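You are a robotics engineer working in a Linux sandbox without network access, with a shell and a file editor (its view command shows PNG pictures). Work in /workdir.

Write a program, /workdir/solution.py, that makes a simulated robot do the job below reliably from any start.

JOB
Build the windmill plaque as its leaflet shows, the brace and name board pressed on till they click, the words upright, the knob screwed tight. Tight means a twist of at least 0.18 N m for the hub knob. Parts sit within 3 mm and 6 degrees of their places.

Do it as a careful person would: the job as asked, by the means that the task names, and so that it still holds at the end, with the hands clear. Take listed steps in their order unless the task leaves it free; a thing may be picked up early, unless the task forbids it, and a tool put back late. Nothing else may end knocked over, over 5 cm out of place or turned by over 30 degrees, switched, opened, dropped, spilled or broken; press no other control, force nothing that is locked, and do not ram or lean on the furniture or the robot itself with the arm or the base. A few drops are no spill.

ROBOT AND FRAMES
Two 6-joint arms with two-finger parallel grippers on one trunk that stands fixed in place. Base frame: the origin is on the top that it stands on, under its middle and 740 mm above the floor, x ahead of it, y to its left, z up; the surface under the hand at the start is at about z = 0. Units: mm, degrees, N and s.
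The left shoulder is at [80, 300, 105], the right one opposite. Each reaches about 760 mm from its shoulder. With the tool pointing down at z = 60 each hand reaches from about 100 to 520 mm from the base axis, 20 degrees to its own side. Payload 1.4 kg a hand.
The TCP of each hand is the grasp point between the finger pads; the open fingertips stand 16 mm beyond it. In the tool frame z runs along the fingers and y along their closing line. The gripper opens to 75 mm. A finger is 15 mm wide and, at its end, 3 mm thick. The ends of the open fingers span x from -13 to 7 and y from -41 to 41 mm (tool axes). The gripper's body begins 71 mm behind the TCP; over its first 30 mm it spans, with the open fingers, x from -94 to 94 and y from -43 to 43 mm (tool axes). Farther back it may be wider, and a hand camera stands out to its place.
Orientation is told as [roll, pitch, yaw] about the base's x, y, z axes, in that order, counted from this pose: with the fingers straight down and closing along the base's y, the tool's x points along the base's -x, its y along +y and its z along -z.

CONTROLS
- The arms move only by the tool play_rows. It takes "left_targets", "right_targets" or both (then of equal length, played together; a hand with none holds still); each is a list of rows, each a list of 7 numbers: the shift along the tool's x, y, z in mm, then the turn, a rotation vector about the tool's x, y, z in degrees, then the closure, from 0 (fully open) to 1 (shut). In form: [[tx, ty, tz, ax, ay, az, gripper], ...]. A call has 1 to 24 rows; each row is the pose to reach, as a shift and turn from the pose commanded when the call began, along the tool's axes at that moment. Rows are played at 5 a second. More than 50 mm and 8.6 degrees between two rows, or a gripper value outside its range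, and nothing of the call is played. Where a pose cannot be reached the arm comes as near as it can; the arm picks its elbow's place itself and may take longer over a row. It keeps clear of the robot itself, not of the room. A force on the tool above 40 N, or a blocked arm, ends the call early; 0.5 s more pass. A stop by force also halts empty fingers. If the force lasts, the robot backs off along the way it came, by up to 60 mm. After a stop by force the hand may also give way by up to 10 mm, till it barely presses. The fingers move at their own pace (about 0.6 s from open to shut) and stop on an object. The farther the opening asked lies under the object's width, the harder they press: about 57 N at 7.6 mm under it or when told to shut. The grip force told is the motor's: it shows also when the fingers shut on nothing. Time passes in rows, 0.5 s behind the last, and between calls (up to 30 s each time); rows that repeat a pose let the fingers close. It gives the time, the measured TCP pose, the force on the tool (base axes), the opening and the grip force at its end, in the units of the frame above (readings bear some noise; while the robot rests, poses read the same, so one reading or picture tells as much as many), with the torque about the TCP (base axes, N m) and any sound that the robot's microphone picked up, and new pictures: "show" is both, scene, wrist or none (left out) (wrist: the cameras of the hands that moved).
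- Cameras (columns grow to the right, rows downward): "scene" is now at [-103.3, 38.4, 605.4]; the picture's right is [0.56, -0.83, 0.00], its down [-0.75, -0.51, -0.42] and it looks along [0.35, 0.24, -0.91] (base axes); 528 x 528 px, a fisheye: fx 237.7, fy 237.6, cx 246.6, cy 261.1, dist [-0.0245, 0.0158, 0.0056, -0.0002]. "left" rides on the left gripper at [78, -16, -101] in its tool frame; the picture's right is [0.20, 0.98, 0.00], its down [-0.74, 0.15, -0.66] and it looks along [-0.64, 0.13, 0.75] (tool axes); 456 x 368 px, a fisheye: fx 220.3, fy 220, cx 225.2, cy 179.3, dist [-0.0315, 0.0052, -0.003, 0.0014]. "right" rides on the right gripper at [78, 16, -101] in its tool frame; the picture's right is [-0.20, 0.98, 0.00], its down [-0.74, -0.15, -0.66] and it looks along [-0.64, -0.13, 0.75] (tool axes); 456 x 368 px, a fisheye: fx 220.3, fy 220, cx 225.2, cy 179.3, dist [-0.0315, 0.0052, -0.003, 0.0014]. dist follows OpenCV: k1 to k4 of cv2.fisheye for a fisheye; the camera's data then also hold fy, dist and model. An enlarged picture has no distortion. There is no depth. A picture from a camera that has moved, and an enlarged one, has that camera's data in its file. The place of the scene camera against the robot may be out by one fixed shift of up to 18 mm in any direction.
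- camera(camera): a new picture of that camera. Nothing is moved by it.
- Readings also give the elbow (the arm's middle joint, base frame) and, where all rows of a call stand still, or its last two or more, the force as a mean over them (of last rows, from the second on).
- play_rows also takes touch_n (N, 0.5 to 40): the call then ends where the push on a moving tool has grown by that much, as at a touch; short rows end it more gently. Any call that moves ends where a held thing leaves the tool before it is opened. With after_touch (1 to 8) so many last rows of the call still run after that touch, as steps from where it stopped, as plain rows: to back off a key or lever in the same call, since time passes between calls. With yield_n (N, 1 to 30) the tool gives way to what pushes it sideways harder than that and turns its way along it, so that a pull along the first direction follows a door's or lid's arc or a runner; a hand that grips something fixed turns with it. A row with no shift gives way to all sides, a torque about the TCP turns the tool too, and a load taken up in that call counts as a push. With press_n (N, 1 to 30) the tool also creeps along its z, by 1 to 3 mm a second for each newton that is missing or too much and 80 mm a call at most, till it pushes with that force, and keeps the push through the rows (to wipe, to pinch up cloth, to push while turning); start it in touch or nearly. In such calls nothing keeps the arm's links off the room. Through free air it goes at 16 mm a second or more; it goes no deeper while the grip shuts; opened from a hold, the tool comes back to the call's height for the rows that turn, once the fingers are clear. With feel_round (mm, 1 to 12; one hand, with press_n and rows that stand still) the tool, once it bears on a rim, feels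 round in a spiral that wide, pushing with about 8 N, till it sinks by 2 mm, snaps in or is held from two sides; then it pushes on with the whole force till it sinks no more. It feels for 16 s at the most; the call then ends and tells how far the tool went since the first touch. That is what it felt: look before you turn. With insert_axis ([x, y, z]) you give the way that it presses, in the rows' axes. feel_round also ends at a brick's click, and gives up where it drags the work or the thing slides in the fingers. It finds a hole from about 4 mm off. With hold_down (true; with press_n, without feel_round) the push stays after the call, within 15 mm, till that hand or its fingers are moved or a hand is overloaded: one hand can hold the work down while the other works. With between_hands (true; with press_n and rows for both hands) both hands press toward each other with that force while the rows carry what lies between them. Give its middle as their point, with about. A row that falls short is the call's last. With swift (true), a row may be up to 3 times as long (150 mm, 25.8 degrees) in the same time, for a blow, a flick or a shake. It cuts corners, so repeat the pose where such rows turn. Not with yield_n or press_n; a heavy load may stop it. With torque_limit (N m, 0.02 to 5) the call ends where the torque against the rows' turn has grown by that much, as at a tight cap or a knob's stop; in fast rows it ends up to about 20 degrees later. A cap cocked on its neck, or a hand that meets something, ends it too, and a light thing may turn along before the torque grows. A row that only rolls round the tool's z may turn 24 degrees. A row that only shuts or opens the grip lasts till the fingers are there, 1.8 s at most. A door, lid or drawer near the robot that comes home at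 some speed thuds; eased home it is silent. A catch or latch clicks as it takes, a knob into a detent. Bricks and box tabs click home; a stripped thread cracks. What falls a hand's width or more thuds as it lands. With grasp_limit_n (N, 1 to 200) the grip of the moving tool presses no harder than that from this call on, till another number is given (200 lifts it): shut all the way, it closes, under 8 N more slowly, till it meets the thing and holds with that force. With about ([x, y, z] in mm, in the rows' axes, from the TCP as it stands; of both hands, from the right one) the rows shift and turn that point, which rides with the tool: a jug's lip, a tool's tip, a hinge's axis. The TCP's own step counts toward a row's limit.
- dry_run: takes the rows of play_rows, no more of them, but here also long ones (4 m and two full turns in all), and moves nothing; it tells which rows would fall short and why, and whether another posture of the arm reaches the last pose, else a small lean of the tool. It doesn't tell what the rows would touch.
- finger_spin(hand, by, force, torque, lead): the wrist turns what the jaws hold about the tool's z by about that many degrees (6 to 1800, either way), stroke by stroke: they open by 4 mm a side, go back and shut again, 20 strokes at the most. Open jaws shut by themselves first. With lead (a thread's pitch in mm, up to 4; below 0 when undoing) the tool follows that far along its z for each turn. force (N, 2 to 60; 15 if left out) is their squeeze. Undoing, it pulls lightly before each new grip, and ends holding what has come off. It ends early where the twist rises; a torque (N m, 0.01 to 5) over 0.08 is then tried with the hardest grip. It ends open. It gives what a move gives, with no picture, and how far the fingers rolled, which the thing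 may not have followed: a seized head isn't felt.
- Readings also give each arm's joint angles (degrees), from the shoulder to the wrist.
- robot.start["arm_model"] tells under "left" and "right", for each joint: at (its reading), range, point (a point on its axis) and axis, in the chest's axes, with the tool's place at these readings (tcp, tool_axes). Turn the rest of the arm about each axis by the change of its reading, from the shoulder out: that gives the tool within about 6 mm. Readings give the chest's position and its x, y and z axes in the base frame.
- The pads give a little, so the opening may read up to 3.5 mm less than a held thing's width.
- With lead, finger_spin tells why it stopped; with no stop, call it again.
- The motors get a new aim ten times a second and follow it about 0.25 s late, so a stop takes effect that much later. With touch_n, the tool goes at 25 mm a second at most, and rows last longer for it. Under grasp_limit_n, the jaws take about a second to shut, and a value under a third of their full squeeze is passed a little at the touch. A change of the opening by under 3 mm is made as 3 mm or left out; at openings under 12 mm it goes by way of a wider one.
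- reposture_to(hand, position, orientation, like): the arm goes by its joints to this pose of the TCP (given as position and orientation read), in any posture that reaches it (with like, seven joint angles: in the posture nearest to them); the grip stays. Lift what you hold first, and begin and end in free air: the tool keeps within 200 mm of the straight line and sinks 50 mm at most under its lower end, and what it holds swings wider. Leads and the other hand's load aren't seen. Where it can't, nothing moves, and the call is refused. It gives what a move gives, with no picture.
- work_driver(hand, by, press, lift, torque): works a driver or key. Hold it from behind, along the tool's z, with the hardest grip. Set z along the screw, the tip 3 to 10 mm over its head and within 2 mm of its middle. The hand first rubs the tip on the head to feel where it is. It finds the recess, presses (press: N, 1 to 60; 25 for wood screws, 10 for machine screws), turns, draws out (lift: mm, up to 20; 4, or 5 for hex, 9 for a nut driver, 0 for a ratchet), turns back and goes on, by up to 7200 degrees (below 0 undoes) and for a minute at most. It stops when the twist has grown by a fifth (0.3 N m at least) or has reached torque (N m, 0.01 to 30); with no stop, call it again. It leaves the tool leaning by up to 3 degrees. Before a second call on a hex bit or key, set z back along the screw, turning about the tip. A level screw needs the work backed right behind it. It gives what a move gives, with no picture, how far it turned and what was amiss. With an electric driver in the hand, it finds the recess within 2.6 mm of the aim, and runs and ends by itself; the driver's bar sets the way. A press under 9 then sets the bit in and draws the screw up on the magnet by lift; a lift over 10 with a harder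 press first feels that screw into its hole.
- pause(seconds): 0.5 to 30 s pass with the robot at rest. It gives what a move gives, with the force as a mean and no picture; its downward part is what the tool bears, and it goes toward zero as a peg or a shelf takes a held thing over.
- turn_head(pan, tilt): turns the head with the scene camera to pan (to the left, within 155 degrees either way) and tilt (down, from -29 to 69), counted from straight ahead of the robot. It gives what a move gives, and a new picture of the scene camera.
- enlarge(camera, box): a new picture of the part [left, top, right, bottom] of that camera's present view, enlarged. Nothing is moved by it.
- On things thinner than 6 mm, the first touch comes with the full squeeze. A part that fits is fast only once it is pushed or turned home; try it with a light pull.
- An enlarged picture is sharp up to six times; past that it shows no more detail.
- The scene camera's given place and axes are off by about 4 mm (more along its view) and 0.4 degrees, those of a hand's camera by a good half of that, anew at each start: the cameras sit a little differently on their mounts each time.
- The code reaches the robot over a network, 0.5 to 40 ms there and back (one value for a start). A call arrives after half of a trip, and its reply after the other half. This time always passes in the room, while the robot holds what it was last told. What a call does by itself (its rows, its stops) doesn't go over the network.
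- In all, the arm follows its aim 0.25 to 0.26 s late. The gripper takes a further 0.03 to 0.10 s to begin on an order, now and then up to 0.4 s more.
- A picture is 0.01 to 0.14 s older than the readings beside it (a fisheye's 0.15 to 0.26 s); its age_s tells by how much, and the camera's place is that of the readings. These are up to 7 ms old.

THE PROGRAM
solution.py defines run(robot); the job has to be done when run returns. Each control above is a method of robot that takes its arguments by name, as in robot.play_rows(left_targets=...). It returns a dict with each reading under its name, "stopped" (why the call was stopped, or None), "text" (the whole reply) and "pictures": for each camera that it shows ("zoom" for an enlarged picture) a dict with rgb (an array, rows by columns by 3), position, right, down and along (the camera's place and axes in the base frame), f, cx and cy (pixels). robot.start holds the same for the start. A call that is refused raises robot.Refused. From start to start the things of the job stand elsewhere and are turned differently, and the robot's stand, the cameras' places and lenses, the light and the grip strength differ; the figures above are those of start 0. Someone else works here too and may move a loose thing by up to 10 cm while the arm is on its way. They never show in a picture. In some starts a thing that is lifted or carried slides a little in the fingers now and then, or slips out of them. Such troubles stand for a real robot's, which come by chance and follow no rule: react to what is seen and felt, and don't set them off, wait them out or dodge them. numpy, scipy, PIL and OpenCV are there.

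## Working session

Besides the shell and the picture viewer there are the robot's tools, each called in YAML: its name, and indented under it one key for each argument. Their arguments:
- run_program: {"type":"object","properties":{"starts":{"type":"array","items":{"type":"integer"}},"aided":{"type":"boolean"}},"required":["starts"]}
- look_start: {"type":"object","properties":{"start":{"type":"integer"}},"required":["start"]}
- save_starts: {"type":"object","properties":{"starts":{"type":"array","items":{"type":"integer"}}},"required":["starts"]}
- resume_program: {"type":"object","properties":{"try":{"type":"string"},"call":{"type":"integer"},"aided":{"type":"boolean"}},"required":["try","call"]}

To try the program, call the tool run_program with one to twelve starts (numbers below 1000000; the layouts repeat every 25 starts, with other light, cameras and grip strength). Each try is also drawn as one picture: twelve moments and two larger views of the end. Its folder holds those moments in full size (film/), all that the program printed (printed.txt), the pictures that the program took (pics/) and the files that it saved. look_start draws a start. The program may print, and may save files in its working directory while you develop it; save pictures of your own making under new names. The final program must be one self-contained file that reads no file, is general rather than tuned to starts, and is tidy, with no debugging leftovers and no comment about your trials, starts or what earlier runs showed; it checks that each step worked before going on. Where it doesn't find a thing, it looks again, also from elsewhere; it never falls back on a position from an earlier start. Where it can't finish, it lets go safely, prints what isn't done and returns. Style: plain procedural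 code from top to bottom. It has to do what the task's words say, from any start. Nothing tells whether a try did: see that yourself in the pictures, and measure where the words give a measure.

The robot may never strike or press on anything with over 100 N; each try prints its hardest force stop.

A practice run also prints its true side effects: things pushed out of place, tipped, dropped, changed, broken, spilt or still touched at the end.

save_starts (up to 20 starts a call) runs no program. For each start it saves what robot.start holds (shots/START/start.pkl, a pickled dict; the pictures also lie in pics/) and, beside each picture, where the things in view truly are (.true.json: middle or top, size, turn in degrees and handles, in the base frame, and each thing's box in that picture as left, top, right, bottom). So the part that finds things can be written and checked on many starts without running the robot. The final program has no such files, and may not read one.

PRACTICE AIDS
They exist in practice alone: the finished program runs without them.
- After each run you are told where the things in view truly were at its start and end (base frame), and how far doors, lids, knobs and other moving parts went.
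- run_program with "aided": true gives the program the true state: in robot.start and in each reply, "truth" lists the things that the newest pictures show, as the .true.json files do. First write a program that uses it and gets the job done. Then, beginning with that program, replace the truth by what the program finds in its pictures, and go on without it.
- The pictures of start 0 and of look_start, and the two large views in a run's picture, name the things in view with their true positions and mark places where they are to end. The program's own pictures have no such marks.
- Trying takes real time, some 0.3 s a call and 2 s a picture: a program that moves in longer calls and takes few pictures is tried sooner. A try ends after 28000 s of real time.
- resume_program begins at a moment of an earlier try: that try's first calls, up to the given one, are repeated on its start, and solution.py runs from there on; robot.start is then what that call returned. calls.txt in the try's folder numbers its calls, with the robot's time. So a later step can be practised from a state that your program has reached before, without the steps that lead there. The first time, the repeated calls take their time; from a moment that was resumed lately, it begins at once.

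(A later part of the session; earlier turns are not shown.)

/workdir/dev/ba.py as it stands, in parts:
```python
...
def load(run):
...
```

```bash
cd /workdir/dev; cat src/70_hand.py src/80_task.py; cat build.py env.py v1.py lg rp.py
```

```text
# ---------------------------------------------------------------- handling parts

def lookout(cell, hand, target):
    """A pose from which the hand's camera has a free view of a point on the table, or None."""
    arm, way = cell["arms"][hand], outward(hand, target)
    swing = math.degrees(math.atan2(way[1], way[0]))
    solids = obstacles(cell, hand)
    for away, pitch in itertools.product((150, 200, 260), (0, 15, 30, 45)):
        tool = shift(*target) @ turn(z=swing) @ turn(y=-pitch) @ shift(z=away) @ DOWN
        if tool[2, 3] > 130 and reach(arm, tool, 3.0) is not None:
            if clearance(cell, swept_points(cell, hand, reach(arm, tool)), solids) > 25:
                return tool
    return None


def survey_from(cell, hand, tool):
    cell["arms"][hand]["closure"] = 0.0
    travel(cell, hand, tool)
    shot = look(cell, hand)
    notice(cell, shot, shot["pics"][0])


def survey(cell):
    """Looks over the table with the scene camera, the arms drawn back."""
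    for hand in HANDS:
        rest(cell, hand)
    if "mat" not in cell:
        find_mat(cell, scene_shot(cell, [330.0, 0.0]))
    middle = cell["mat"]["pose"][:3, 3]
    shot = scene_shot(cell, middle)
    wide = shot["pics"][0]
    for y in (0, -330, 330):
        shot["pics"].append(close_up(cell, "scene", wide, [middle + [-70, y, 0]], 105))
    tiles = shot["pics"][1:]
    shot["pics"] = shot["pics"][:2]
    find_plaque(cell, shot)
    for tile in tiles:
        notice(cell, shot, {**tile, "pose": shot["pose"]})


def get_bearings(cell, hand):
    """Finds the camera's place on the hand, and the arm's error."""
    target = cell["plaque"]["pose"][:3, 3]
    for pull in (0, 60, 120, 180, 240):
        tool = lookout(cell, hand, target - pull * outward(hand, target))
        if tool is not None:
            break
    cell["arms"][hand]["closure"] = 0.0
    travel(cell, hand, tool)
    shot = wrist_shot(cell, hand)
    mount = cell["arms"][hand]["mount"]
    tips = carry(shot["pose"] @ inv(mount), [[0, -42, 16], [0, 42, 16], [-30, 0, -20]])
    shot["pics"].append(close_up(cell, hand, shot["pics"][0], tips))
    find_fingers(cell, shot)
    shot = look(cell, hand)
    notice(cell, shot, shot["pics"][0])


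def hunt(cell, kind):
    """Looks at the places that are unseen or unexplained, till a part of this kind is found."""
    paint, low = PAINT[kind], surroundings(cell)[0]
    for attempt in range(30):
        if any(part["kind"] == kind for part in cell["loose"]):
            return
        interest = cv2.GaussianBlur(cell["unseen"][paint].astype(np.float32), (0, 0), 14)
        if interest.max() < 0.12:
            cell["unseen"][paint][:] = 1.0
            survey(cell)
            continue
        row, column = np.unravel_index(interest.argmax(), interest.shape)
        target = np.r_[low + 3.0 * np.array([row, column]), MAT_TOP]
        note("hunt", kind, target, float(interest.max()))  # dbg
        for hand in HANDS if target[1] > 0 else HANDS[::-1]:
            tool = lookout(cell, hand, target)
            if tool is not None:
                survey_from(cell, hand, tool)
                break
        cell["unseen"][paint][max(row - 25, 0):row + 26, max(column - 25, 0):column + 26] = 0.0
    raise Trouble(f"no {kind} is to be found")


def marks(shot, part):
    """How plainly the holes of a part show in the shot's last picture, and how many of their points are in view."""
    pic = shot["pics"][-1]
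    edge = outline(pic, part["body"], part["pose"], shot["blockers"], 2.0)
    holes = edge["paint"] == "hole"
    return np.minimum(contrast(pic, edge, 2)[holes].max(axis=1), 8.0).sum() / max(holes.sum(), 1), holes.sum()


def lettering(shot, part):
    """How like the leaflet's words the name board's face is."""
    return 0.0, 100


def set_facing(shot, part):
    """Tells which way round a part lies where its outline does not: by its holes or by its words."""
    kind = part["kind"]
    if kind in ("leg", "wheel", "name board"):
        other = {**part, "pose": part["pose"] @ turn(z=PERIOD[kind])}
        scores = [(lettering if kind == "name board" else marks)(shot, each) for each in (part, other)]
        note("facing", kind, scores)  # dbg
        if scores[1][0] > scores[0][0]:
            part["pose"] = other["pose"]


def examine(cell, hand, part):
    """Looks closely at a part. Gives its pose as the hand has to go for it; raises Trouble if it is not there."""
    shot = look(cell, hand, corners_of(part))
    keep("examine", cell, shot, part)  # dbg
    kind, before = part["kind"], part["pose"]
    if "examined" not in part:
        notice(cell, shot, shot["pics"][0])
        near = [other for other in cell["loose"]
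                if other["kind"] == kind and math.dist(other["pose"][:3, 3], before[:3, 3]) < 25]
        if not near:
            raise Trouble(f"the {kind} is not where it was seen")
        strike(cell, near[0])
        cell["loose"].append(part)
        others = [cell["plaque"], *cell["mounted"]]
        part.update(fit_lying(cell, shot, kind, near[0]["pose"], others))
    seen = {**shot, "pics": [dict(pic) for pic in shot["pics"]]}
    tipped = lean(part["pose"]) > 2
    part["spread"] = spread(2, 2, 1.5, 3, 3, 2) if tipped else spread(2, 2, 0.3, 0.3, 0.3, 2)
    fit(seen, [part], [cell["plaque"], *cell["mounted"]], [part])
    note("examined", kind, part["pose"][:3, 3], heading(part["pose"]), lean(part["pose"]), part["seen"], part["match"], gap(shot["pose"], seen["pose"]))  # dbg
    if not sure(part, 0.5):
        strike(cell, part)
        raise Trouble(f"the {kind} is not where it was seen")
    if "examined" not in part:
        set_facing(seen, part)
    part["examined"] = True
    return shot["pose"] @ inv(seen["pose"]) @ part["pose"]


def pad_frame(grip):
    return shift(*FINGERTIP + [0, 0, -5])


def see_load(cell, hand, shot):
    """Finds how the part sits in the fingers."""
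    keep("see_load", cell, shot)  # dbg
    arm = cell["arms"][hand]
    kind, tool = arm["load"], shot["pose"] @ inv(arm["mount"])
    view = {**shot, "spread": FIXED, "blockers": shot["blockers"][:-1]}
    pads, trials = tool @ pad_frame(arm["grip"]), []
    for doubt in (spread(1.0, 0.5, 0.7, 1.0, 1.2, 1.0), spread(6, 1, 4, 5, 9, 3)):
        pose = tool @ arm["first grip"]
        trials.append(thing(kind, pose, spread_about(pads, doubt, pose)))
        fit(view, trials[-1:], rough=trials[-1:])
        if sure(trials[-1], 0.8):
            break
    load = max(trials, key=lambda trial: trial["match"] + 0.08 * (trial is trials[0]))
    note("load", kind, [(t["seen"], round(t["match"], 2)) for t in trials], gap(arm["first grip"], inv(tool) @ load["pose"]))  # dbg
    if not sure(load, 0.4):
        raise Trouble(f"the {kind} does not sit in the fingers")
    arm["grip"] = inv(tool) @ load["pose"]
    if load is not trials[0]:
        arm["first grip"] = arm["grip"]


def check_held(cell, hand):
    arm = cell["arms"][hand]
    if not -6 < width_now(cell, hand) - HOLDS[arm["load"]][0] < 4:
        kind, arm["load"] = arm["load"], None
        raise Trouble(f"the {kind} is not in the {hand} hand")


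def pick(cell, hand, part, grip):
    """Takes a part that has been examined, and lifts it a little."""
    arm, kind = cell["arms"][hand], part["kind"]
    glide(cell, hand, over(arm, part["pose"] @ inv(grip), 25.0))
    pose = examine(cell, hand, part)
    tool = pose @ inv(grip)
    points = carry(tool, gripper_points(HOLDS[kind][0] + 12))
    tool = shift(z=max(0.0, (ground(cell, points) + 1.0 - points[:, 2]).max())) @ tool
    arm["closure"] = 1 - (HOLDS[kind][0] + 14) / FULL_OPENING
    settle(cell, hand, over(arm, tool, 15.0), 2.0)
    settle(cell, hand, tool)
    offset = gap(grip, inv(tool_now(cell, hand)) @ pose)
    set_fingers(cell, hand, 0.0)
    strike(cell, part)
    arm["load"] = kind
    arm["grip"] = arm["first grip"] = nudged(grip, offset * [1, 0, 1, 0, 1, kind == "wheel"])
    note("picked", kind, offset, width_now(cell, hand))  # dbg
    check_held(cell, hand)
    glide(cell, hand, leaning_out(arm, shift(z=35) @ tool), 10.0)
    check_held(cell, hand)


def let_go(cell, hand):
    """Opens the fingers a little and draws them back; gives the part as it was left."""
    arm = cell["arms"][hand]
    part = thing(arm["load"], tool_now(cell, hand) @ arm["grip"], spread(1.5, 1.5, 1.5, 2, 2, 2))
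    tool = tool_now(cell, hand)
    glide(cell, hand, tool, free=False)
    set_fingers(cell, hand, HOLDS[arm["load"]][0] + 11)
    arm["load"] = None
    glide(cell, hand, over(arm, tool, 22.0), 8.0)
    arm["closure"] = 0.0
    glide(cell, hand, over(arm, tool))
    return part


def put_down(cell, hand, spot):
    arm = cell["arms"][hand]
    travel(cell, hand, over(arm, spot @ inv(arm["grip"]), 40.0))
    check_held(cell, hand)
    see_load(cell, hand, look(cell, hand))
    settle(cell, hand, shift(z=8) @ spot @ inv(arm["grip"]), 2.0)
    glide(cell, hand, shift(z=-1.0) @ spot @ inv(arm["grip"]), 5.0, free=False)
    part = let_go(cell, hand)
    part.update(pose=spot, merit=0.0, sharp=0.0, relayed=True)
    cell["loose"].append(part)


# ---------------------------------------------------------------- building

# How far above its seat each kind first meets what it goes on.
LEAD = {"leg": PEG_TOP, "brace": PEG_TOP - BAR_HEIGHT, "name board": PEG_TOP - BAR_HEIGHT,
        "wheel": SCREW_TOP - HUB_TOP, "red sail": 11.0, "silver sail": 11.0, "cover": 23.0, "knob": 12.0}


def leg_seat(side):
    way = UPPER_PEG - LOWER_PEG
    yaw = side * math.degrees(math.atan2(way[1], way[0]))
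    return shift(LOWER_PEG[0], side * LOWER_PEG[1]) @ turn(z=yaw) @ shift(-LEG_HOLES[0])


def sail_seat(angle):
    return shift(HUB_X, 0, HUB_TOP + WHEEL_DISC) @ turn(z=angle) @ shift(SAIL_RADIUS)


# The leaflet's steps: the kind, and for each part of it the seats that it may take, in the plaque's axes.
STEPS = [("leg", [[leg_seat(1)], [leg_seat(-1)]]),
         ("brace", [[shift(UPPER_PEG[0], 0, BAR_HEIGHT) @ turn(z=yaw) for yaw in (90, -90)]]),
         ("name board", [[shift(LOWER_PEG[0], 0, BAR_HEIGHT) @ turn(z=-90)]]),
         ("wheel", [[shift(HUB_X, 0, HUB_TOP) @ turn(z=yaw) for yaw in range(0, 360, 90)]]),
         ("red sail", [[sail_seat(angle)] for angle in range(0, 360, 90)]),
         ("silver sail", [[sail_seat(angle)] for angle in range(45, 360, 90)]),
         ("cover", [[shift(HUB_X, 0, 47.0) @ turn(z=yaw) for yaw in range(0, 360, 60)]]),
         ("knob", [[shift(HUB_X, 0, 58.0) @ turn(z=yaw) for yaw in range(0, 360, 60)]])]
FOCUS = {"leg": [[-75, 0, 0], [0, 0, 0]], "brace": [[-45, 0, 0], [45, 0, 0]], "name board": [[-65, 0, 0], [65, 0, 0]],
         "wheel": [[-30, -30, 0], [30, 30, 0], [30, -30, 0], [-30, 30, 0]],
         "red sail": [[-80, 0, 0], [45, 0, 0]], "silver sail": [[-80, 0, 0], [45, 0, 0]],
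         "cover": [[-30, -30, 0], [30, 30, 0], [30, -30, 0], [-30, 30, 0]], "knob": [[0, 0, -20], [0, 0, 30]]}


def sight(cell, hand, seat):
    """Looks at the load and its seat; gives the tool's pose at which the load is home."""
    arm = cell["arms"][hand]
    check_held(cell, hand)
    points = [carry(pose, FOCUS[arm["load"]]) for pose in (tool_now(cell, hand) @ arm["grip"], cell["plaque"]["pose"] @ seat)]
    shot = look(cell, hand, np.vstack(points))
    see_load(cell, hand, shot)
    note("off seat", gap(seat, inv(cell["plaque"]["pose"]) @ shot["pose"] @ inv(arm["mount"]) @ arm["grip"]))  # dbg
    return cell["plaque"]["pose"] @ seat @ inv(arm["grip"])


def height_over(cell, hand, home):
    arm = cell["arms"][hand]
    return (tool_now(cell, hand) @ arm["grip"])[2, 3] - (home @ arm["grip"])[2, 3]


def insert(cell, hand, seat):
    arm, kind = cell["arms"][hand], cell["arms"][hand]["load"]
    lead = LEAD[kind]
    home = cell["plaque"]["pose"] @ seat @ inv(arm["grip"])
    travel(cell, hand, leaning_out(arm, shift(z=lead + 22) @ home))
    home = sight(cell, hand, seat)
    for attempt in range(4):
        glide(cell, hand, shift(z=lead + 5) @ home)
        home = sight(cell, hand, seat)
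        settle(cell, hand, shift(z=lead + 2.5) @ home, 0.9)
        for height in [*np.arange(lead - 4, 1, -6), -2]:
            reply = glide(cell, hand, shift(z=height) @ home, 3.0, free=False)
            note("down", height, gap(home, tool_now(cell, hand)), reply[hand + "_force"], reply.get("sound"))  # dbg
            if height_over(cell, hand, home) > max(height, 0) + 2.5:
                break
        sight(cell, hand, seat)
        if height_over(cell, hand, home) < 3:
            break
    if kind in ("brace", "name board"):
        for depth in (5, 8, 11, 14):
            reply = glide(cell, hand, shift(z=-depth) @ home, 3.0, free=False)
            note("press", depth, gap(home, tool_now(cell, hand)), reply[hand + "_force"], reply["text"][-200:])  # dbg
    if kind == "knob":
        reply = act(cell, "finger_spin", hand=hand, by=1800, force=15, torque=0.25, lead=2)
        note(reply["text"])
    part = let_go(cell, hand)
    part.update(pose=cell["plaque"]["pose"] @ seat)
    shot = look(cell, hand, corners_of(part))
    keep("verify", cell, shot, part)  # dbg
    fit({**shot, "spread": FIXED}, [part], [cell["plaque"], *cell["mounted"]], [part])
    note("verify", kind, part["seen"], part["match"], gap(seat, inv(cell["plaque"]["pose"]) @ part["pose"]))  # dbg
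    cell["mounted"].append({**part, "seat": seat})
    set_plaque(cell, cell["plaque"]["pose"])


def choose(cell, kind, seats):
    """The part to take next, the hand, the grip, and the seat or else the spot to take it to."""
    plans = []
    parts = [part for part in cell["loose"] if part["kind"] == kind]
    for part in parts:
        part.setdefault("failed", {hand: 0.0 for hand in HANDS})
        cost, hand, grip, seat = direct_plan(cell, part, seats)
        if kind == "knob" and on_a_step(cell, kind, part["pose"]):
            cost = math.inf
        plans.append((cost - 6 * ("examined" in part) - 8 * ("relayed" in part), part, hand, grip, seat, None))
    for part in parts:
        if min(plan[0] for plan in plans) > 15:
            cost, hand, grip, spot = relay_plan(cell, part, seats)
            plans.append((cost + 12 - 6 * ("examined" in part) + 20 * ("relayed" in part), part, hand, grip, None, spot))
    plan = min(plans, key=lambda plan: plan[0])
    note("plan", kind, [round(p[0], 1) for p in plans], plan[1]["pose"][:3, 3], plan[2], "relay" if plan[4] is None else "direct")  # dbg
    if not math.isfinite(plan[0]):
        raise Trouble(f"no hand gets at the {kind}")
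    return plan[1:]


def advance(cell, kind, places):
    """Takes one step towards filling one of the places with a part of this kind."""
    hunt(cell, kind)
    part, hand, grip, seat, spot = choose(cell, kind, [seat for place in places for seat in place])
    arm = cell["arms"][hand]
    arm["closure"] = 0.0
    travel(cell, hand, over(arm, part["pose"] @ inv(grip)))
    if "examined" not in part:
        examine(cell, hand, part)
        return
    pick(cell, hand, part, grip)
    if seat is None:
        put_down(cell, hand, spot)
    else:
        insert(cell, hand, seat)
        places[:] = [place for place in places if not any(each is seat for each in place)]


def new_cell(robot):
    cell = {"robot": robot, "reading": robot.start, "gains": {name: np.ones(3) for name in (*HANDS, "scene")},
            "mounted": [], "loose": [], "arms": {}, "unseen": {paint: 1.0 for paint in ("black", "red", "white")}}
    for hand in HANDS:
        tool = told_tool(robot.start, hand)
        camera = picture(robot.start["pictures"][hand], cell["gains"][hand])["pose"]
        cell["arms"][hand] = {"hand": hand, "error": np.zeros(len(ERROR_SIZES)), "spread": np.diag(ERROR_SIZES ** 2),
                              "mount": inv(tool) @ camera, "mount spread": spread(2.5, 2.5, 2.5, 0.25, 0.25, 0.25),
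                              "looked from": tool, "command": tool, "lag": np.zeros(6), "closure": 0.0,
                              "load": None, "resting": False}
    return cell


def run(robot):
    cell = new_cell(robot)
    survey(cell)
    for hand in HANDS:
        get_bearings(cell, hand)
    for kind, places in STEPS[:DBG.get("steps", 9)]:
        places = list(places)
        for attempt in range(10 * len(places)):
            if not places:
                break
            try:
                advance(cell, kind, places)
            except Trouble as trouble:
                note("TROUBLE", trouble)
                if any(cell["arms"][hand]["load"] for hand in HANDS):
                    return
    for hand in HANDS:
        rest(cell, hand)
import glob,sys,re
def source(dbg=True):
    out=''
    for f in sorted(glob.glob('/workdir/dev/src/*.py')):
        if 'dbg' in f and not dbg: continue
        t=open(f).read()
        if not dbg: t=''.join(l for l in t.splitlines(True) if not l.rstrip().endswith('# dbg'))
        out+=t
    return out.rstrip()+'\n'
if __name__=='__main__':
    final='final' in sys.argv
    t=source(not final)
    for a in sys.argv[1:]:
        if a.endswith('.py'): t+='\n\n'+open(a).read()
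    compile(t,'solution.py','exec');open('/workdir/solution.py','w').write(t);print(len(t.splitlines()),'lines')
import sys,pickle,time,glob,os,copy
sys.path.insert(0,'/workdir/dev')
import build
open('/tmp/devsol.py','w').write(build.source())
exec(compile(build.source(),'/tmp/devsol.py','exec'))
from mont import mont
np.set_printoptions(suppress=True,precision=2,linewidth=170)
def overlay(pic,items,up=1,blockers=(),gam=1):
    im=cv2.resize(np.clip(255*(pic['rgb']/255)**gam,0,255).astype(np.uint8),None,fx=up,fy=up,interpolation=cv2.INTER_CUBIC)
    for it in items:
        body,pose=(it['body'],it['pose']) if isinstance(it,dict) else it[:2]
        o=outline(pic,body,pose,blockers,spacing=3/up)
        for u,v in (o['pixels']+.5)*up-.5: im[min(int(round(v)),im.shape[0]-1),min(int(round(u)),im.shape[1]-1)]=(255,255,0) if not(isinstance(it,dict) and it.get('rides')) else (0,255,255)
    return im
def paintpic(pic):
    p=pic['paints'];im=np.zeros(pic['rgb'].shape)+[200,160,90]
    for k,c in dict(green=[0,140,0],red=[255,0,0],black=[0,0,0],white=[255,255,255]).items(): im+=p[k][...,None]*(np.array(c)-[200,160,90])
    return np.clip(im,0,255).astype(np.uint8)
def repic(p,gains=None):
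    q={k:p[k] for k in('focal','centre','dist','pose')};q['rgb']=p['rgb'].astype(np.float32);q['paints']=paints(q['rgb'],np.ones(3) if gains is None else gains);return q
def unpacked(x,gains=None):
    if isinstance(x,str) and x.startswith('BODY:'): return BODY[x[5:]]
    if isinstance(x,dict):
        if 'png' in x:
            q={k:v for k,v in x.items() if k!='png'};q['rgb']=cv2.imdecode(x['png'],1).astype(np.float32);q['paints']=paints(q['rgb'],np.array(x.get('gains',np.ones(3))));return q
        return {k:unpacked(v) for k,v in x.items()}
    return type(x)(unpacked(v) for v in x) if isinstance(x,(list,tuple)) else x
def kept(f):
    a,t=pickle.load(open(f,'rb'));return unpacked(a),t
from env import *
# v1.py RUN name calls...   : overlay of kept shots
run=sys.argv[1];ims=[]
for c in sys.argv[2:]:
    if not c.isdigit(): continue
    fs=[f for f in sorted(glob.glob(f'../runs/{run}/keep/{int(c):04d}_*')) if any(k in f for k in('see_load','verify','examine'))]
    a,_=kept(fs[-1]);cell,shot=a[:2];h=shot['hand'];arm=cell['arms'][h]
    items=[cell['plaque'],*cell['mounted']];bl=shot['blockers']
    if 'see_load' in fs[-1]:
        see_load(cell,h,shot);items.append(thing(arm['load'],shot['pose']@inv(arm['mount'])@arm['grip'],FIXED));bl=bl[:-1]
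    else: items.append(a[2])
    for pic in shot['pics'][::-1][:2 if '-w' in sys.argv else 1]:
        im=pic['rgb'].copy() if '-r' not in sys.argv else None
        g=0.6
        im=np.clip(255*(pic['rgb']/255)**g,0,255).astype(np.uint8);up=1.5;im=cv2.resize(im,None,fx=up,fy=up,interpolation=cv2.INTER_CUBIC)
        for it in items if '-r' not in sys.argv else []:
            o=outline(pic,it['body'],it['pose'],bl+[(x['body'],x['pose'],.2) for x in items if x is not it],4)
            for u,v in (o['pixels']+.5)*up-.5: cv2.circle(im,(int(round(u)),int(round(v))),0,(0,255,255) if it is items[-1] else (255,255,0),-1)
        cv2.putText(im,c,(5,20),0,.7,(255,0,255),2);ims.append(im)
H=max(i.shape[0] for i in ims);W=max(i.shape[1] for i in ims);n=min(3,len(ims));ims+=[np.zeros((1,1,3),np.uint8)]*(-len(ims)%n)
ims=[np.pad(i,((0,H-i.shape[0]),(0,W-i.shape[1]),(0,0))) for i in ims]
cv2.imwrite('/workdir/pics/m.png',np.vstack([np.hstack(ims[i:i+n]) for i in range(0,len(ims),n)])[...,::-1])
#!/bin/bash
# lg RUN FROM TO [pattern]
python3 - "$@" <<'P'
import sys,re
r,a,b=sys.argv[1],int(sys.argv[2]),int(sys.argv[3]);pat=sys.argv[4] if len(sys.argv)>4 else None
for l in open(f'/workdir/runs/{r}/log.txt'):
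    m=re.match(r'\[(\d+)\] (.*)',l)
    if not m or not a<=int(m[1])<=b: continue
    if (re.search(pat,m[2]) if pat else not re.match('guess|fitted|lag |register|route|camera',m[2])):
        print(re.sub(r'np\.\w+\(([^)]*)\)',r'\1',re.sub(r' +',' ',l.rstrip())).replace('[ ','[')[:210])
P
import pickle,sys
def replies(run):
    f=open(f'/workdir/runs/{run}/replies.pkl','rb');out={}
    while True:
        try: n,c,a,r=pickle.load(f);out[n]=(c,a,r)
        except EOFError: return out
if __name__=='__main__':
    R=replies(sys.argv[1])
    for n in sys.argv[2:]:
        c,a,r=R[int(n)];print('---',n,c,{k:(v if not isinstance(v,list) else [round(x,1) for x in v[-1]] if isinstance(v[-1],list) else v) for k,v in a.items()},[k for k in r if not k.startswith(('left','right','chest','head'))]);print('\n'.join(l for l in r['text'].splitlines() if not l.startswith(('chest','head'))))
```

```bash
cd /workdir; ls runs/012_start1 | head -20; ls runs/012_start1/pics | head -8; ls runs/012_start1/pics | wc -l; du -sh runs/012_start1/*; ls pics | head -60; cat dev/ba2.py dev/b1.py
```

```text
calls.txt
film
film.png
keep
log.txt
pics
printed.txt
replies.pkl
solution.py
000_left.json
000_left.png
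000_right.json
000_right.png
000_scene.json
000_scene.png
003_scene.json
003_scene.png
508
16K	runs/012_start1/calls.txt
2.0M	runs/012_start1/film
984K	runs/012_start1/film.png
741M	runs/012_start1/keep
108K	runs/012_start1/log.txt
67M	runs/012_start1/pics
0	runs/012_start1/printed.txt
948K	runs/012_start1/replies.pkl
88K	runs/012_start1/solution.py
all20.png
leaf.png
m.png
m2.png
ma.png
parts.png
from env import *
def views(runs,kind,names=('examine',)):
    out=[]
    for run in runs:
        for f in sorted(glob.glob(f'../runs/{run}/keep/*')):
            if not any(n in f for n in names): continue
            a,_=pickle.load(open(f,'rb'))
            if kind.split()[-1] not in a[2]['kind']: continue
            cell,shot,part=unpacked(a)
            if 'examine' in f and (on_a_step(cell,part['kind'],part['pose']) or cell['plaque']['seen']<30): continue
            z=(cell['plaque']['pose']@[s for k,ps in STEPS if k==part['kind'] for p in ps for s in p][0])[2,3] if 'verify' in f else ground(cell,part['pose'][:3,3])
            part=thing(part['kind'],level(part['pose'],z),spread(2,2,.01,.01,.01,2))
            others=[cell['plaque'],*cell['mounted']]
            fit({**shot,'spread':FIXED},[part],others,[part,part])
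            if part['match']>.6: out.append(dict(f=f[8:].replace('/keep/',':')[:20],pic=shot['pics'][-1],bl=shot['blockers']+[(o['body'],o['pose'],.3) for o in others],pose=part['pose']))
    return out
def refine(V,make,p,free,sig=(1,1,.03,.03,.03,1),its=(6,5,4,3,3,3)):
    p=dict(p)
    for reach in its:
        body=make(**p);d=[(make(**{**p,k:p[k]+.01})['edges'][:,:2]-body['edges'][:,:2])/.01 for k in free]
        n=len(free)+6*len(V);H=np.zeros((n,n));g=np.zeros(n);H[:len(free),:len(free)]+=np.eye(len(free))*1;tot=[]
        for i,v in enumerate(V):
            e=outline(v['pic'],body,v['pose'],v['bl'],3);o,s=nearest_edges(v['pic'],e,reach)
            w=np.clip((s-1.5)/6,0,1)/(1+(o/max(.6,reach/6))**2)
            J=np.zeros((len(o),n));sl=slice(len(free)+6*i,len(free)+6*i+6);J[:,sl]=leverage(e,v['pose'])
            for j,dk in enumerate(d):
                m=dk[e['edge'],0]*(1-e['share'][:,None])+dk[e['edge'],1]*e['share'][:,None];J[:,j]=((m@v['pose'][:3,:3].T)*e['across']).sum(1)
            H+=J.T@(J*w[:,None]);g+=J.T@(w*o);H[sl,sl]+=np.diag(1/np.square(sig))*np.array([1,1,100,100,100,1]);v['m']=np.mean(np.exp(-.5*o**2)*(s>2));v['res']=e,o,s
        x=np.linalg.solve(H,g)
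        for j,k in enumerate(free): p[k]+=x[j]
        for i,v in enumerate(V): v['pose']=nudged(v['pose'],x[len(free)+6*i:][:6])
    sd=np.sqrt(np.diag(np.linalg.inv(H)))
    print(' '.join('%s=%.2f(%.2f)'%(k,p[k],sd[j]) for j,k in enumerate(free)),'match',np.array([v['m'] for v in V]).mean().round(3),len(V))
    return p
def show(V,body,up=2,gain=5):
    ims=[]
    for v in V:
        pic=v['pic'];im=cv2.resize(np.clip(255*(pic['rgb']/255)**.6,0,255).astype(np.uint8),None,fx=up,fy=up,interpolation=cv2.INTER_CUBIC)
        e=outline(pic,body,v['pose'],v['bl'],4);o,s=nearest_edges(pic,e,4)
        for (u,w),n,oo,ss in zip((e['pixels']+.5)*up-.5,e['normal'],o,s):
            cv2.circle(im,(int(round(u)),int(round(w))),1,(255,255,0),-1)
            if ss>2: cv2.line(im,(int(round(u)),int(round(w))),(int(u+n[0]*oo*up*gain),int(w+n[1]*oo*up*gain)),(0,255,255),1)
        ims.append(im)
    n=min(2,len(ims));ims+=[ims[0]*0]*(-len(ims)%n)
    cv2.imwrite('/workdir/pics/m.png',np.vstack([np.hstack(ims[i:i+n]) for i in range(0,len(ims),n)])[...,::-1])
from ba2 import *
def make(x0,x1,w,h,bx0,bw0,bx1,bw1,r,bz,bt,roll,by):
    corner = np.radians(np.linspace(0, 109, 5))
    half = np.vstack([np.c_[bx1-r + r * np.cos(corner), bw1-r + r * np.sin(corner)], [bx0, bw0]])
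    blade = prism(np.vstack([half, half[::-1] * [1, -1]]), -bt/2, bt/2, 'red', shift(0,by,bz) @ turn(x=roll))
    return shape([prism(rectangle(x0, x1, -w/2, w/2), 0.0, h, 'red'), blade])
p=dict(x0=-45,x1=31,w=10,h=12,bx0=-1.2,bw0=12.1,bx1=45,bw1=26.5,r=4.2,bz=13,bt=2,roll=11,by=0)
V=views(['012_start1'],'sail');print([v['f'] for v in V])
refine(V,make,p,['x1']);show(V[:4],make(**p))
p=refine(V,make,p,[k for k in p if k not in('bx1','x1')])
```

```bash
cd /workdir; cat shots/1/pics/*scene.true.json | python3 -c "
import json,sys
t=json.load(sys.stdin)
for k in (t if isinstance(t,list) else t.get('things',t)): print(k)
" | cut -c1-260; cat runs/012_start1/printed.txt | tail -5; ls runs/012_start1/keep | grep -v place_camera | tr '\n' ' ' | cut -c1-5000
```

```text
{'name': 'pallet plaque', 'centre': [340.0, -20.0, 52.0], 'size': [230.0, 300.0, 86.0], 'yaw': -90.0, 'tilt': 0, 'foot_top_z': [9.0, 95.0], 'box': [222, 278, 310, 365]}
{'name': 'tower leg', 'centre': [430.0, 181.0, 15.0], 'size': [150.0, 14.0, 12.0], 'yaw': -1.0, 'tilt': 0, 'foot_top_z': [9.0, 21.0], 'box': [199, 274, 212, 311]}
{'name': 'tower leg', 'centre': [430.0, 135.0, 15.0], 'size': [150.0, 14.0, 12.0], 'yaw': 1.0, 'tilt': 0, 'foot_top_z': [9.0, 21.0], 'box': [214, 274, 224, 312]}
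{'name': 'slotted wheel', 'centre': [477.0, 385.0, 17.0], 'size': [164.0, 164.0, 16.0], 'yaw': 150.0, 'tilt': 0, 'foot_top_z': [9.0, 25.0], 'box': [134, 262, 177, 297]}
{'name': 'red windmill sail', 'centre': [201.0, -196.0, 19.0], 'size': [90.0, 52.0, 19.0], 'yaw': 1.0, 'tilt': 0, 'foot_top_z': [9.0, 28.0], 'box': [315, 342, 333, 374]}
{'name': 'silver windmill sail', 'centre': [479.0, -220.0, 19.0], 'size': [90.0, 52.0, 19.0], 'yaw': -85.0, 'tilt': 0, 'foot_top_z': [9.0, 28.0], 'box': [310, 277, 335, 291]}
{'name': 'red windmill sail', 'centre': [221.0, -350.0, 19.0], 'size': [90.0, 52.0, 19.0], 'yaw': -87.0, 'tilt': 0, 'foot_top_z': [9.0, 28.0], 'box': [358, 338, 385, 357]}
{'name': 'silver windmill sail', 'centre': [307.0, -220.0, 19.0], 'size': [90.0, 52.0, 19.0], 'yaw': -89.0, 'tilt': 0, 'foot_top_z': [9.0, 28.0], 'box': [315, 317, 346, 335]}
{'name': 'red windmill sail', 'centre': [307.0, -350.0, 19.0], 'size': [90.0, 52.0, 19.0], 'yaw': -91.0, 'tilt': 0, 'foot_top_z': [9.0, 28.0], 'box': [352, 316, 381, 335]}
{'name': 'silver windmill sail', 'centre': [258.0, -444.0, 19.0], 'size': [90.0, 52.0, 19.0], 'yaw': 179.0, 'tilt': 0, 'foot_top_z': [9.0, 28.0]}
{'name': 'red windmill sail', 'centre': [393.0, -220.0, 19.0], 'size': [90.0, 52.0, 19.0], 'yaw': -95.0, 'tilt': 0, 'foot_top_z': [9.0, 28.0], 'box': [312, 298, 339, 313]}
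{'name': 'silver windmill sail', 'centre': [409.0, -366.0, 19.0], 'size': [90.0, 52.0, 19.0], 'yaw': 3.0, 'tilt': 0, 'foot_top_z': [9.0, 28.0], 'box': [353, 289, 369, 313]}
{'name': 'white hub cover', 'centre': [216.0, 358.0, 15.0], 'size': [56.0, 56.0, 11.0], 'yaw': -103.0, 'tilt': 0, 'foot_top_z': [9.0, 20.0], 'box': [134, 331, 150, 351]}
{'name': 'tower brace', 'centre': [305.0, 175.0, 15.0], 'size': [90.0, 14.0, 12.0], 'yaw': -86.0, 'tilt': 0, 'foot_top_z': [9.0, 21.0], 'box': [187, 319, 216, 326]}
{'name': 'red name board', 'centre': [290.0, 320.0, 15.0], 'size': [130.0, 28.0, 12.0], 'yaw': -93.0, 'tilt': 0, 'foot_top_z': [9.0, 21.0], 'box': [137, 314, 177, 331]}
{'name': 'hub knob', 'centre': [167.0, 156.0, 20.0], 'size': [28.0, 28.0, 30.0], 'yaw': -110.0, 'tilt': 25, 'foot_top_z': [-2.0, 41.0], 'box': [194, 359, 206, 370]}
0003_0001_find_mat.pkl 0007_0002_find_plaque.pkl 0007_0003_notice.pkl 0007_0004_notice.pkl 0007_0005_notice.pkl 0011_0007_notice.pkl 0016_0009_notice.pkl 0020_0011_examine.pkl 0020_0012_notice.pkl 0023_0014_examine.pkl 0023_0015_notice.pkl 0027_0017_examine.pkl 0037_0019_see_load.pkl 0040_0021_see_load.pkl 0047_0023_see_load.pkl 0053_0025_verify.pkl 0055_0027_notice.pkl 0058_0029_examine.pkl 0058_0030_notice.pkl 0062_0032_examine.pkl 0072_0034_see_load.pkl 0075_0036_see_load.pkl 0084_0038_see_load.pkl 0090_0040_verify.pkl 0093_0042_examine.pkl 0093_0043_notice.pkl 0097_0045_examine.pkl 0099_0047_notice.pkl 0101_0049_notice.pkl 0104_0051_examine.pkl 0104_0052_notice.pkl 0108_0054_examine.pkl 0116_0056_see_load.pkl 0119_0058_see_load.pkl 0125_0060_see_load.pkl 0128_0062_see_load.pkl 0134_0064_see_load.pkl 0144_0066_verify.pkl 0148_0068_examine.pkl 0148_0069_notice.pkl 0152_0071_examine.pkl 0161_0073_see_load.pkl 0164_0075_see_load.pkl 0170_0077_see_load.pkl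 0173_0079_see_load.pkl 0178_0081_see_load.pkl 0188_0083_verify.pkl 0192_0085_examine.pkl 0192_0086_notice.pkl 0196_0088_examine.pkl 0204_0090_see_load.pkl 0207_0092_see_load.pkl 0220_0094_see_load.pkl 0226_0096_verify.pkl 0230_0098_examine.pkl 0230_0099_notice.pkl 0234_0101_examine.pkl 0241_0103_see_load.pkl 0244_0105_see_load.pkl 0252_0107_see_load.pkl 0255_0109_see_load.pkl 0260_0111_see_load.pkl 0263_0113_see_load.pkl 0271_0115_see_load.pkl 0274_0117_see_load.pkl 0280_0119_see_load.pkl 0286_0121_verify.pkl 0289_0123_examine.pkl 0289_0124_notice.pkl 0293_0126_examine.pkl 0304_0128_see_load.pkl 0307_0130_see_load.pkl 0315_0132_see_load.pkl 0318_0134_see_load.pkl 0326_0136_see_load.pkl 0329_0138_see_load.pkl 0335_0140_see_load.pkl 0338_0142_see_load.pkl 0346_0144_see_load.pkl 0352_0146_verify.pkl 0355_0148_examine.pkl 0355_0149_notice.pkl 0359_0151_examine.pkl 0366_0153_see_load.pkl 0369_0155_see_load.pkl 0374_0157_see_load.pkl 0380_0159_verify.pkl 0383_0161_examine.pkl 0383_0162_notice.pkl 0387_0164_examine.pkl 0396_0166_examine.pkl 0405_0168_examine.pkl 0415_0170_see_load.pkl 0418_0172_see_load.pkl 0426_0174_see_load.pkl 0432_0176_verify.pkl 0435_0178_examine.pkl 0435_0179_notice.pkl 0439_0181_examine.pkl 0447_0183_see_load.pkl 0450_0185_see_load.pkl 0458_0187_see_load.pkl 0464_0189_verify.pkl 0468_0191_examine.pkl 0468_0192_notice.pkl 0472_0194_examine.pkl 0480_0196_see_load.pkl 0483_0198_see_load.pkl 0490_0200_see_load.pkl 0496_0202_verify.pkl 0500_0204_examine.pkl 0500_0205_notice.pkl 0503_0207_examine.pkl 0503_0208_notice.pkl 0507_0210_examine.pkl 0514_0212_see_load.pkl 0517_0214_see_load.pkl 0523_0216_see_load.pkl 0529_0218_verify.pkl 0532_0220_examine.pkl 0532_0221_notice.pkl 0536_0223_examine.pkl 0546_0225_see_load.pkl 0549_0227_see_load.pkl 0555_0229_see_load.pkl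 0561_0231_verify.pkl 0566_0233_examine.pkl 0566_0234_notice.pkl 0570_0236_examine.pkl 0578_0238_see_load.pkl 0581_0240_see_load.pkl 0588_0242_see_load.pkl 0591_0244_see_load.pkl 0597_0246_see_load.pkl 0600_0248_see_load.pkl 0606_0250_see_load.pkl 0609_0252_see_load.pkl 0614_0254_see_load.pkl 0620_0256_verify.pkl 0623_0258_examine.pkl 0623_0259_notice.pkl 0627_0261_examine.pkl 0637_0263_see_load.pkl 0649_0265_examine.pkl 0649_0266_notice.pkl 0653_0268_examine.pkl 0657_0270_notice.pkl 0659_0272_notice.pkl 0662_0274_notice.pkl 0665_0276_notice.pkl 
```

View /workdir/pics/leaf.png

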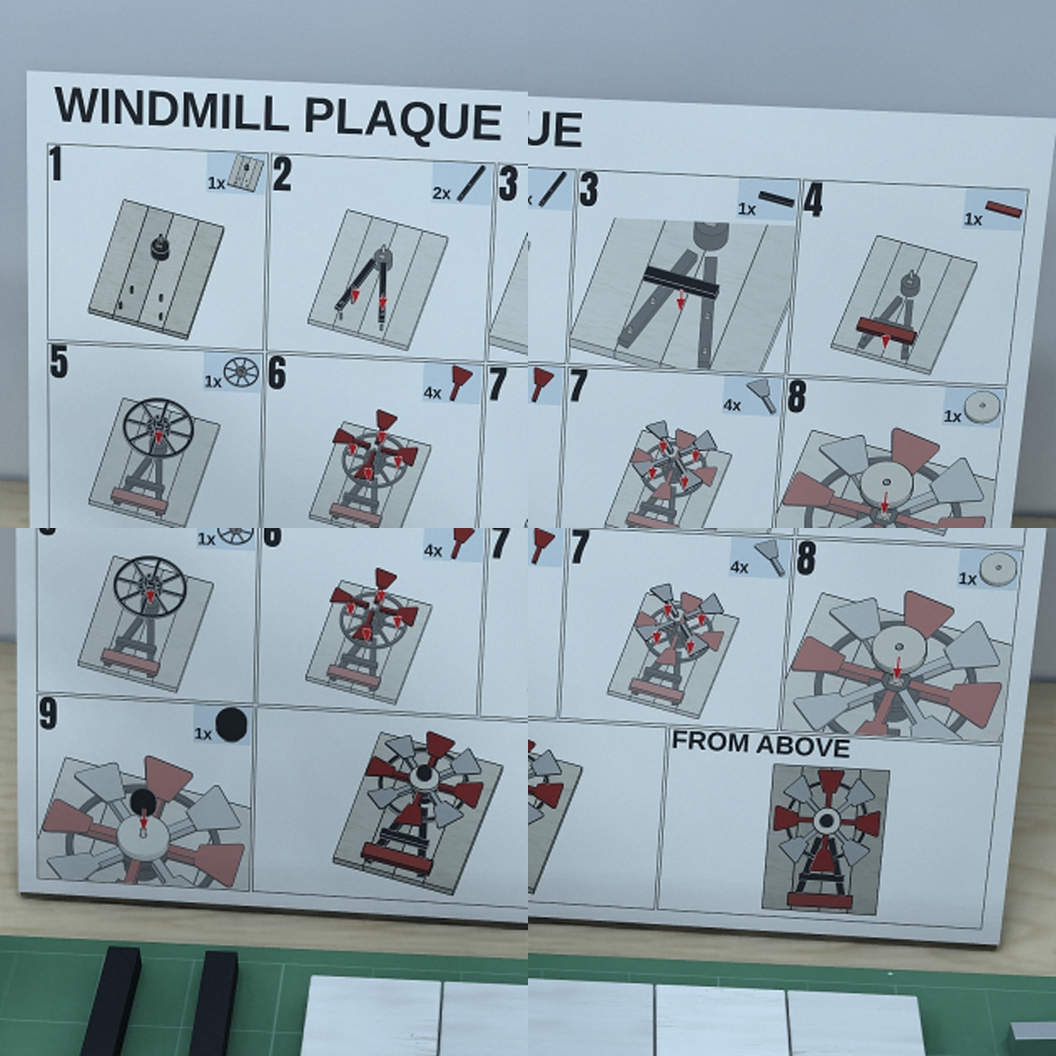

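View /workdir/runs/012_start1/film.png

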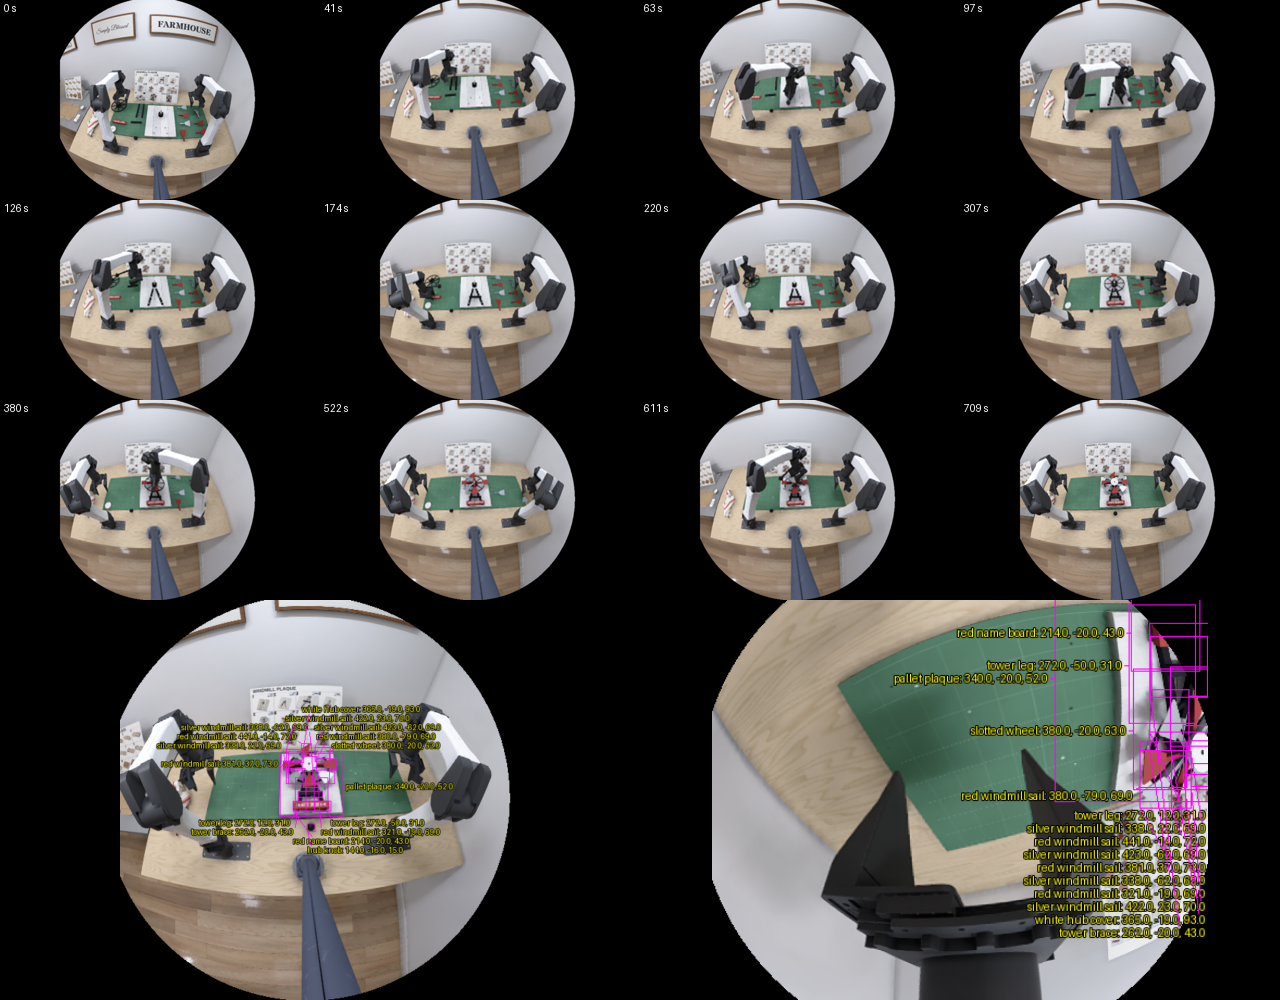

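```bash
. /workdir/dev/rc; ./lg 012_start1 226 384 'off seat|down|load|verify|picked|examined|plan'
```

```text
[226] verify wheel 1136 0.79 [0.26 0.51 0.72 -0.34 -0.14 -0.06]
[226] plan red sail [inf, inf, inf, 23.8, inf, 20.8] [208.3 -364.5 8.98] right relay
[230] examined red sail [208.95 -365.05 8.43] -87.27 0.59 300 0.78 [0.12 -0.11 0.22 0.05 0.03 -0.01]
[230] plan red sail [10.3, inf, 5.6, -0.5] [208.95 -365.05 8.43] right direct
[234] examined red sail [208.86 -366.04 7.81] -87.37 1.08 302 0.84 [0.1 0.04 0.38 0.05 0.04 0. ]
[237] picked red sail [0.96 -0.19 1.86 0.14 0.01 0.07] 9.10
[241] load red sail [(48, 0.9)] [-0.68 0. -0.34 -0.4 -0.88 -0.21]
[241] off seat [-1.17 -3.82 29.11 -0.54 -0.46 -0.23]
[244] load red sail [(52, 0.8), (53, 0.81)] [-0.12 -0. -0.3 -0.12 -0.22 -0.3 ]
[244] off seat [-0.71 0.6 17.42 -0.12 0.59 0.27]
[249] down 7.00 [-1.38 1.27 8.92 -0.04 0. -0.02] [5.2, 4.0, 5.2] None
[250] down -2 [-0.77 1.16 5.38 0.33 -0.52 -0.04] [-1.7, -1.1, 9.8] None
[252] load red sail [(53, 0.54), (55, 0.61)] [-0.33 0.07 0.46 -0.96 2.57 -0.11]
[252] off seat [0.56 0.37 6.1 1.32 2.22 -0.21]
[255] load red sail [(52, 0.64), (54, 0.71)] [-0.13 0.19 0.68 -0.54 2.96 -0.55]
[255] off seat [-0.16 0.29 14.69 0.45 3.08 0.17]
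[257] down 7.00 [-1.1 0.16 8.06 0.04 0.23 -0.06] [5.3, 3.2, 2.9] None
[258] down -2 [-1.3 0.07 6.31 0.3 -0.28 0.02] [1.4, 0.5, 12.3] None
[260] load red sail [(52, 0.62), (56, 0.67)] [-1.06 0.12 -0.54 -1.43 0.52 -0.03]
[260] off seat [0.08 -0.41 9.19 1.38 -2.77 -0.38]
[263] load red sail [(51, 0.65), (50, 0.7)] [-0.41 0.03 0.47 -0.38 2.71 -0.38]
[263] off seat [-0.3 0.8 16.3 -0.17 -0.21 -0.12]
[268] down 7.00 [-0.4 -0.36 7.82 0.13 0.07 -0.24] [2.2, 3.0, 4.6] None
[269] down -2 [-0.38 -0.35 5.49 0.59 -0.46 -0.21] [2.0, 2.6, 13.3] None
[271] load red sail [(54, 0.5), (56, 0.52)] [-1.33 -0.04 -0.45 -0.89 1.05 0.11]
[271] off seat [-0.24 0.62 8.5 1.35 -2.25 -0.48]
[274] load red sail [(51, 0.7), (50, 0.72)] [-1.08 -0.11 -0.07 -0.18 2.11 -0.42]
[274] off seat [-0.5 0.66 15.86 0.16 -0.66 -0.05]
[277] down 7.00 [0.26 -0.47 7.16 -0.19 0.24 0.17] [6.8, 4.9, 6.5] None
[278] down -2 [0.19 -0.35 5.04 0.26 -0.38 0.19] [1.6, 1.0, 12.4] None
[280] load red sail [(52, 0.56), (55, 0.69)] [1.86 -0.48 1.16 -0.51 8.35 1.08]
[280] off seat [-1.72 -0.69 4.99 1.05 5.73 -1.21]
[286] verify red sail 232 0.78 [-0.19 -0.71 -1.85 1.68 6.27 -0.88]
[286] plan red sail [10.3, inf, 6.1] [294.19 -364.91 8.93] right direct
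[289] examined red sail [294.23 -366.43 7.88] -91.39 0.86 282 0.86 [0.01 -0.05 0.23 0.04 0.01 -0. ]
[289] plan red sail [10.3, inf, 1.3] [294.23 -366.43 7.88] right direct
[293] examined red sail [294.26 -366.91 7.43] -91.42 1.05 301 0.87 [0.01 0.02 0.13 0. 0.01 0. ]
[299] picked red sail [1.29 0.37 2.09 0.01 0.07 -0.06] 9.10
[304] load red sail [(51, 0.76), (54, 0.82)] [-0.44 0.26 -0.28 -0.32 0.12 -0.43]
[304] off seat [-0.65 -4.28 33.32 -0.78 0.27 0.5 ]
[307] load red sail [(55, 0.64), (47, 0.55)] [-0.28 -0.21 -0.21 -0.37 0.22 0.17]
[307] off seat [1.94 -1.57 13.73 -0.63 0.29 -0.53]
[312] down 7.00 [-1.35 0.57 8.03 0.16 0.05 0.05] [5.0, 3.6, 4.4] None
[313] down -2 [-1.12 0.69 5.55 0.62 -0.76 0. ] [3.8, 3.5, 12.5] None
[315] load red sail [(56, 0.59), (54, 0.68)] [0.07 -0.69 0.28 -1.35 2.42 1.36]
[315] off seat [-0.41 0.67 6.89 -1.46 0.4 -0.88]
[318] load red sail [(53, 0.69), (50, 0.68)] [0.19 -0.1 0.02 0.41 0.34 -0.07]
[318] off seat [-0.33 0.21 14.26 -2.36 0.51 -0.85]
[323] down 7.00 [0.92 0.51 7.77 -0.29 0.11 -0.06] [1.0, 0.7, 2.0] None
[324] down -2 [0.44 0.84 5.97 0.19 -0.49 -0.1 ] [2.8, 2.3, 11.6] None
[326] load red sail [(55, 0.54), (40, 0.57)] [-0.3 -0.1 0.59 0.28 1.01 -0.24]
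[326] off seat [0.53 2. 6.87 -0.24 -0.53 0.12]
[329] load red sail [(52, 0.66), (54, 0.65)] [0. 0.01 0.43 0.59 1.26 -0.45]
[329] off seat [-0.52 0.6 15.39 -1.04 -0.39 0.24]
[332] down 7.00 [0.09 -0.42 7.77 -0.23 -0.03 0.06] [3.4, 4.0, 3.7] None
[333] down -2 [0.13 -0.5 4.46 0.26 -0.44 -0.03] [2.4, 1.6, 12.2] None
[335] load red sail [(52, 0.57), (55, 0.6)] [-0.73 -0.29 0.13 0.01 2.12 0.29]
[335] off seat [0.83 0.35 6.43 -0.51 0.11 -0.58]
[338] load red sail [(49, 0.61), (53, 0.62)] [-0.66 0.44 -0.01 -0.86 2.42 -0.31]
[338] off seat [-0.12 -0.55 14.07 -1.32 1.6 0.13]
[343] down 7.00 [-0.85 0.58 8.1 -0.07 0.11 0.17] [4.4, 3.0, 3.4] None
[344] down -2 [-0.93 0.7 5.57 0.22 -0.38 0.04] [1.6, 2.1, 13.0] None
[346] load red sail [(52, 0.48), (55, 0.44)] [-1.36 -0.04 -0.26 -0.52 0.99 0.2 ]
[346] off seat [1.2 0.06 7.65 1.83 -0.65 -0.87]
[352] verify red sail 233 0.78 [1.02 -1.22 -1.63 -6.25 1.69 0.14]
[352] plan red sail [10.3, inf] [380.98 -235.55 8.99] right direct
[355] examined red sail [381.51 -234.93 7.33] -95.37 0.92 291 0.92 [0.03 0.08 0.2 -0.04 0.02 0. ]
[355] plan red sail [26.8, 5.8] [381.51 -234.93 7.33] right direct
[359] examined red sail [381.49 -234.62 7.01] -95.32 0.91 331 0.91 [-0.01 0. 0.13 -0.01 0. -0. ]
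[362] picked red sail [0.03 -0.9 1.75 0.16 -0.03 -0.05] 9.10
[366] load red sail [(243, 0.85)] [0.02 0.07 -0.95 0. -0.16 0.25]
[366] off seat [-1.93 -1.65 32.57 -0.03 0.29 0.11]
[369] load red sail [(246, 0.82)] [-0.06 -0.11 -0.97 0.45 -0.37 0.4 ]
[369] off seat [0.88 -0.31 18.05 -0.27 -0.39 -0.45]
[371] down 7.00 [0.47 0.66 7.72 0.03 -0.01 -0.37] [0.7, 0.6, 0.4] None
[372] down -2 [0.75 1.1 -0.79 0.03 -0.01 -0.37] [1.7, 1.5, 3.8] None
[374] load red sail [(268, 0.83)] [0.04 0.01 -1.01 0.12 -0.15 0.39]
[374] off seat [0.45 0.62 -0.65 0.27 0.15 -0.37]
[380] verify red sail 274 0.85 [0.69 0.76 -0.92 -0.01 -0.91 -0.5 ]
[380] plan red sail [26.8, 39.1] [190.99 -210.71 8.88] right direct
[383] examined red sail [189.94 -210.13 8.33] 0.95 1.62 303 0.83 [-0.3 -0.08 0.04 0.02 -0.09 -0. ]
[383] plan red sail [21.5, 26.1] [189.94 -210.13 8.33] right direct
```

```bash
. /workdir/dev/rc; python3 v1.py 012_start1 244 252 369 -w
```

```text
(no output)
```

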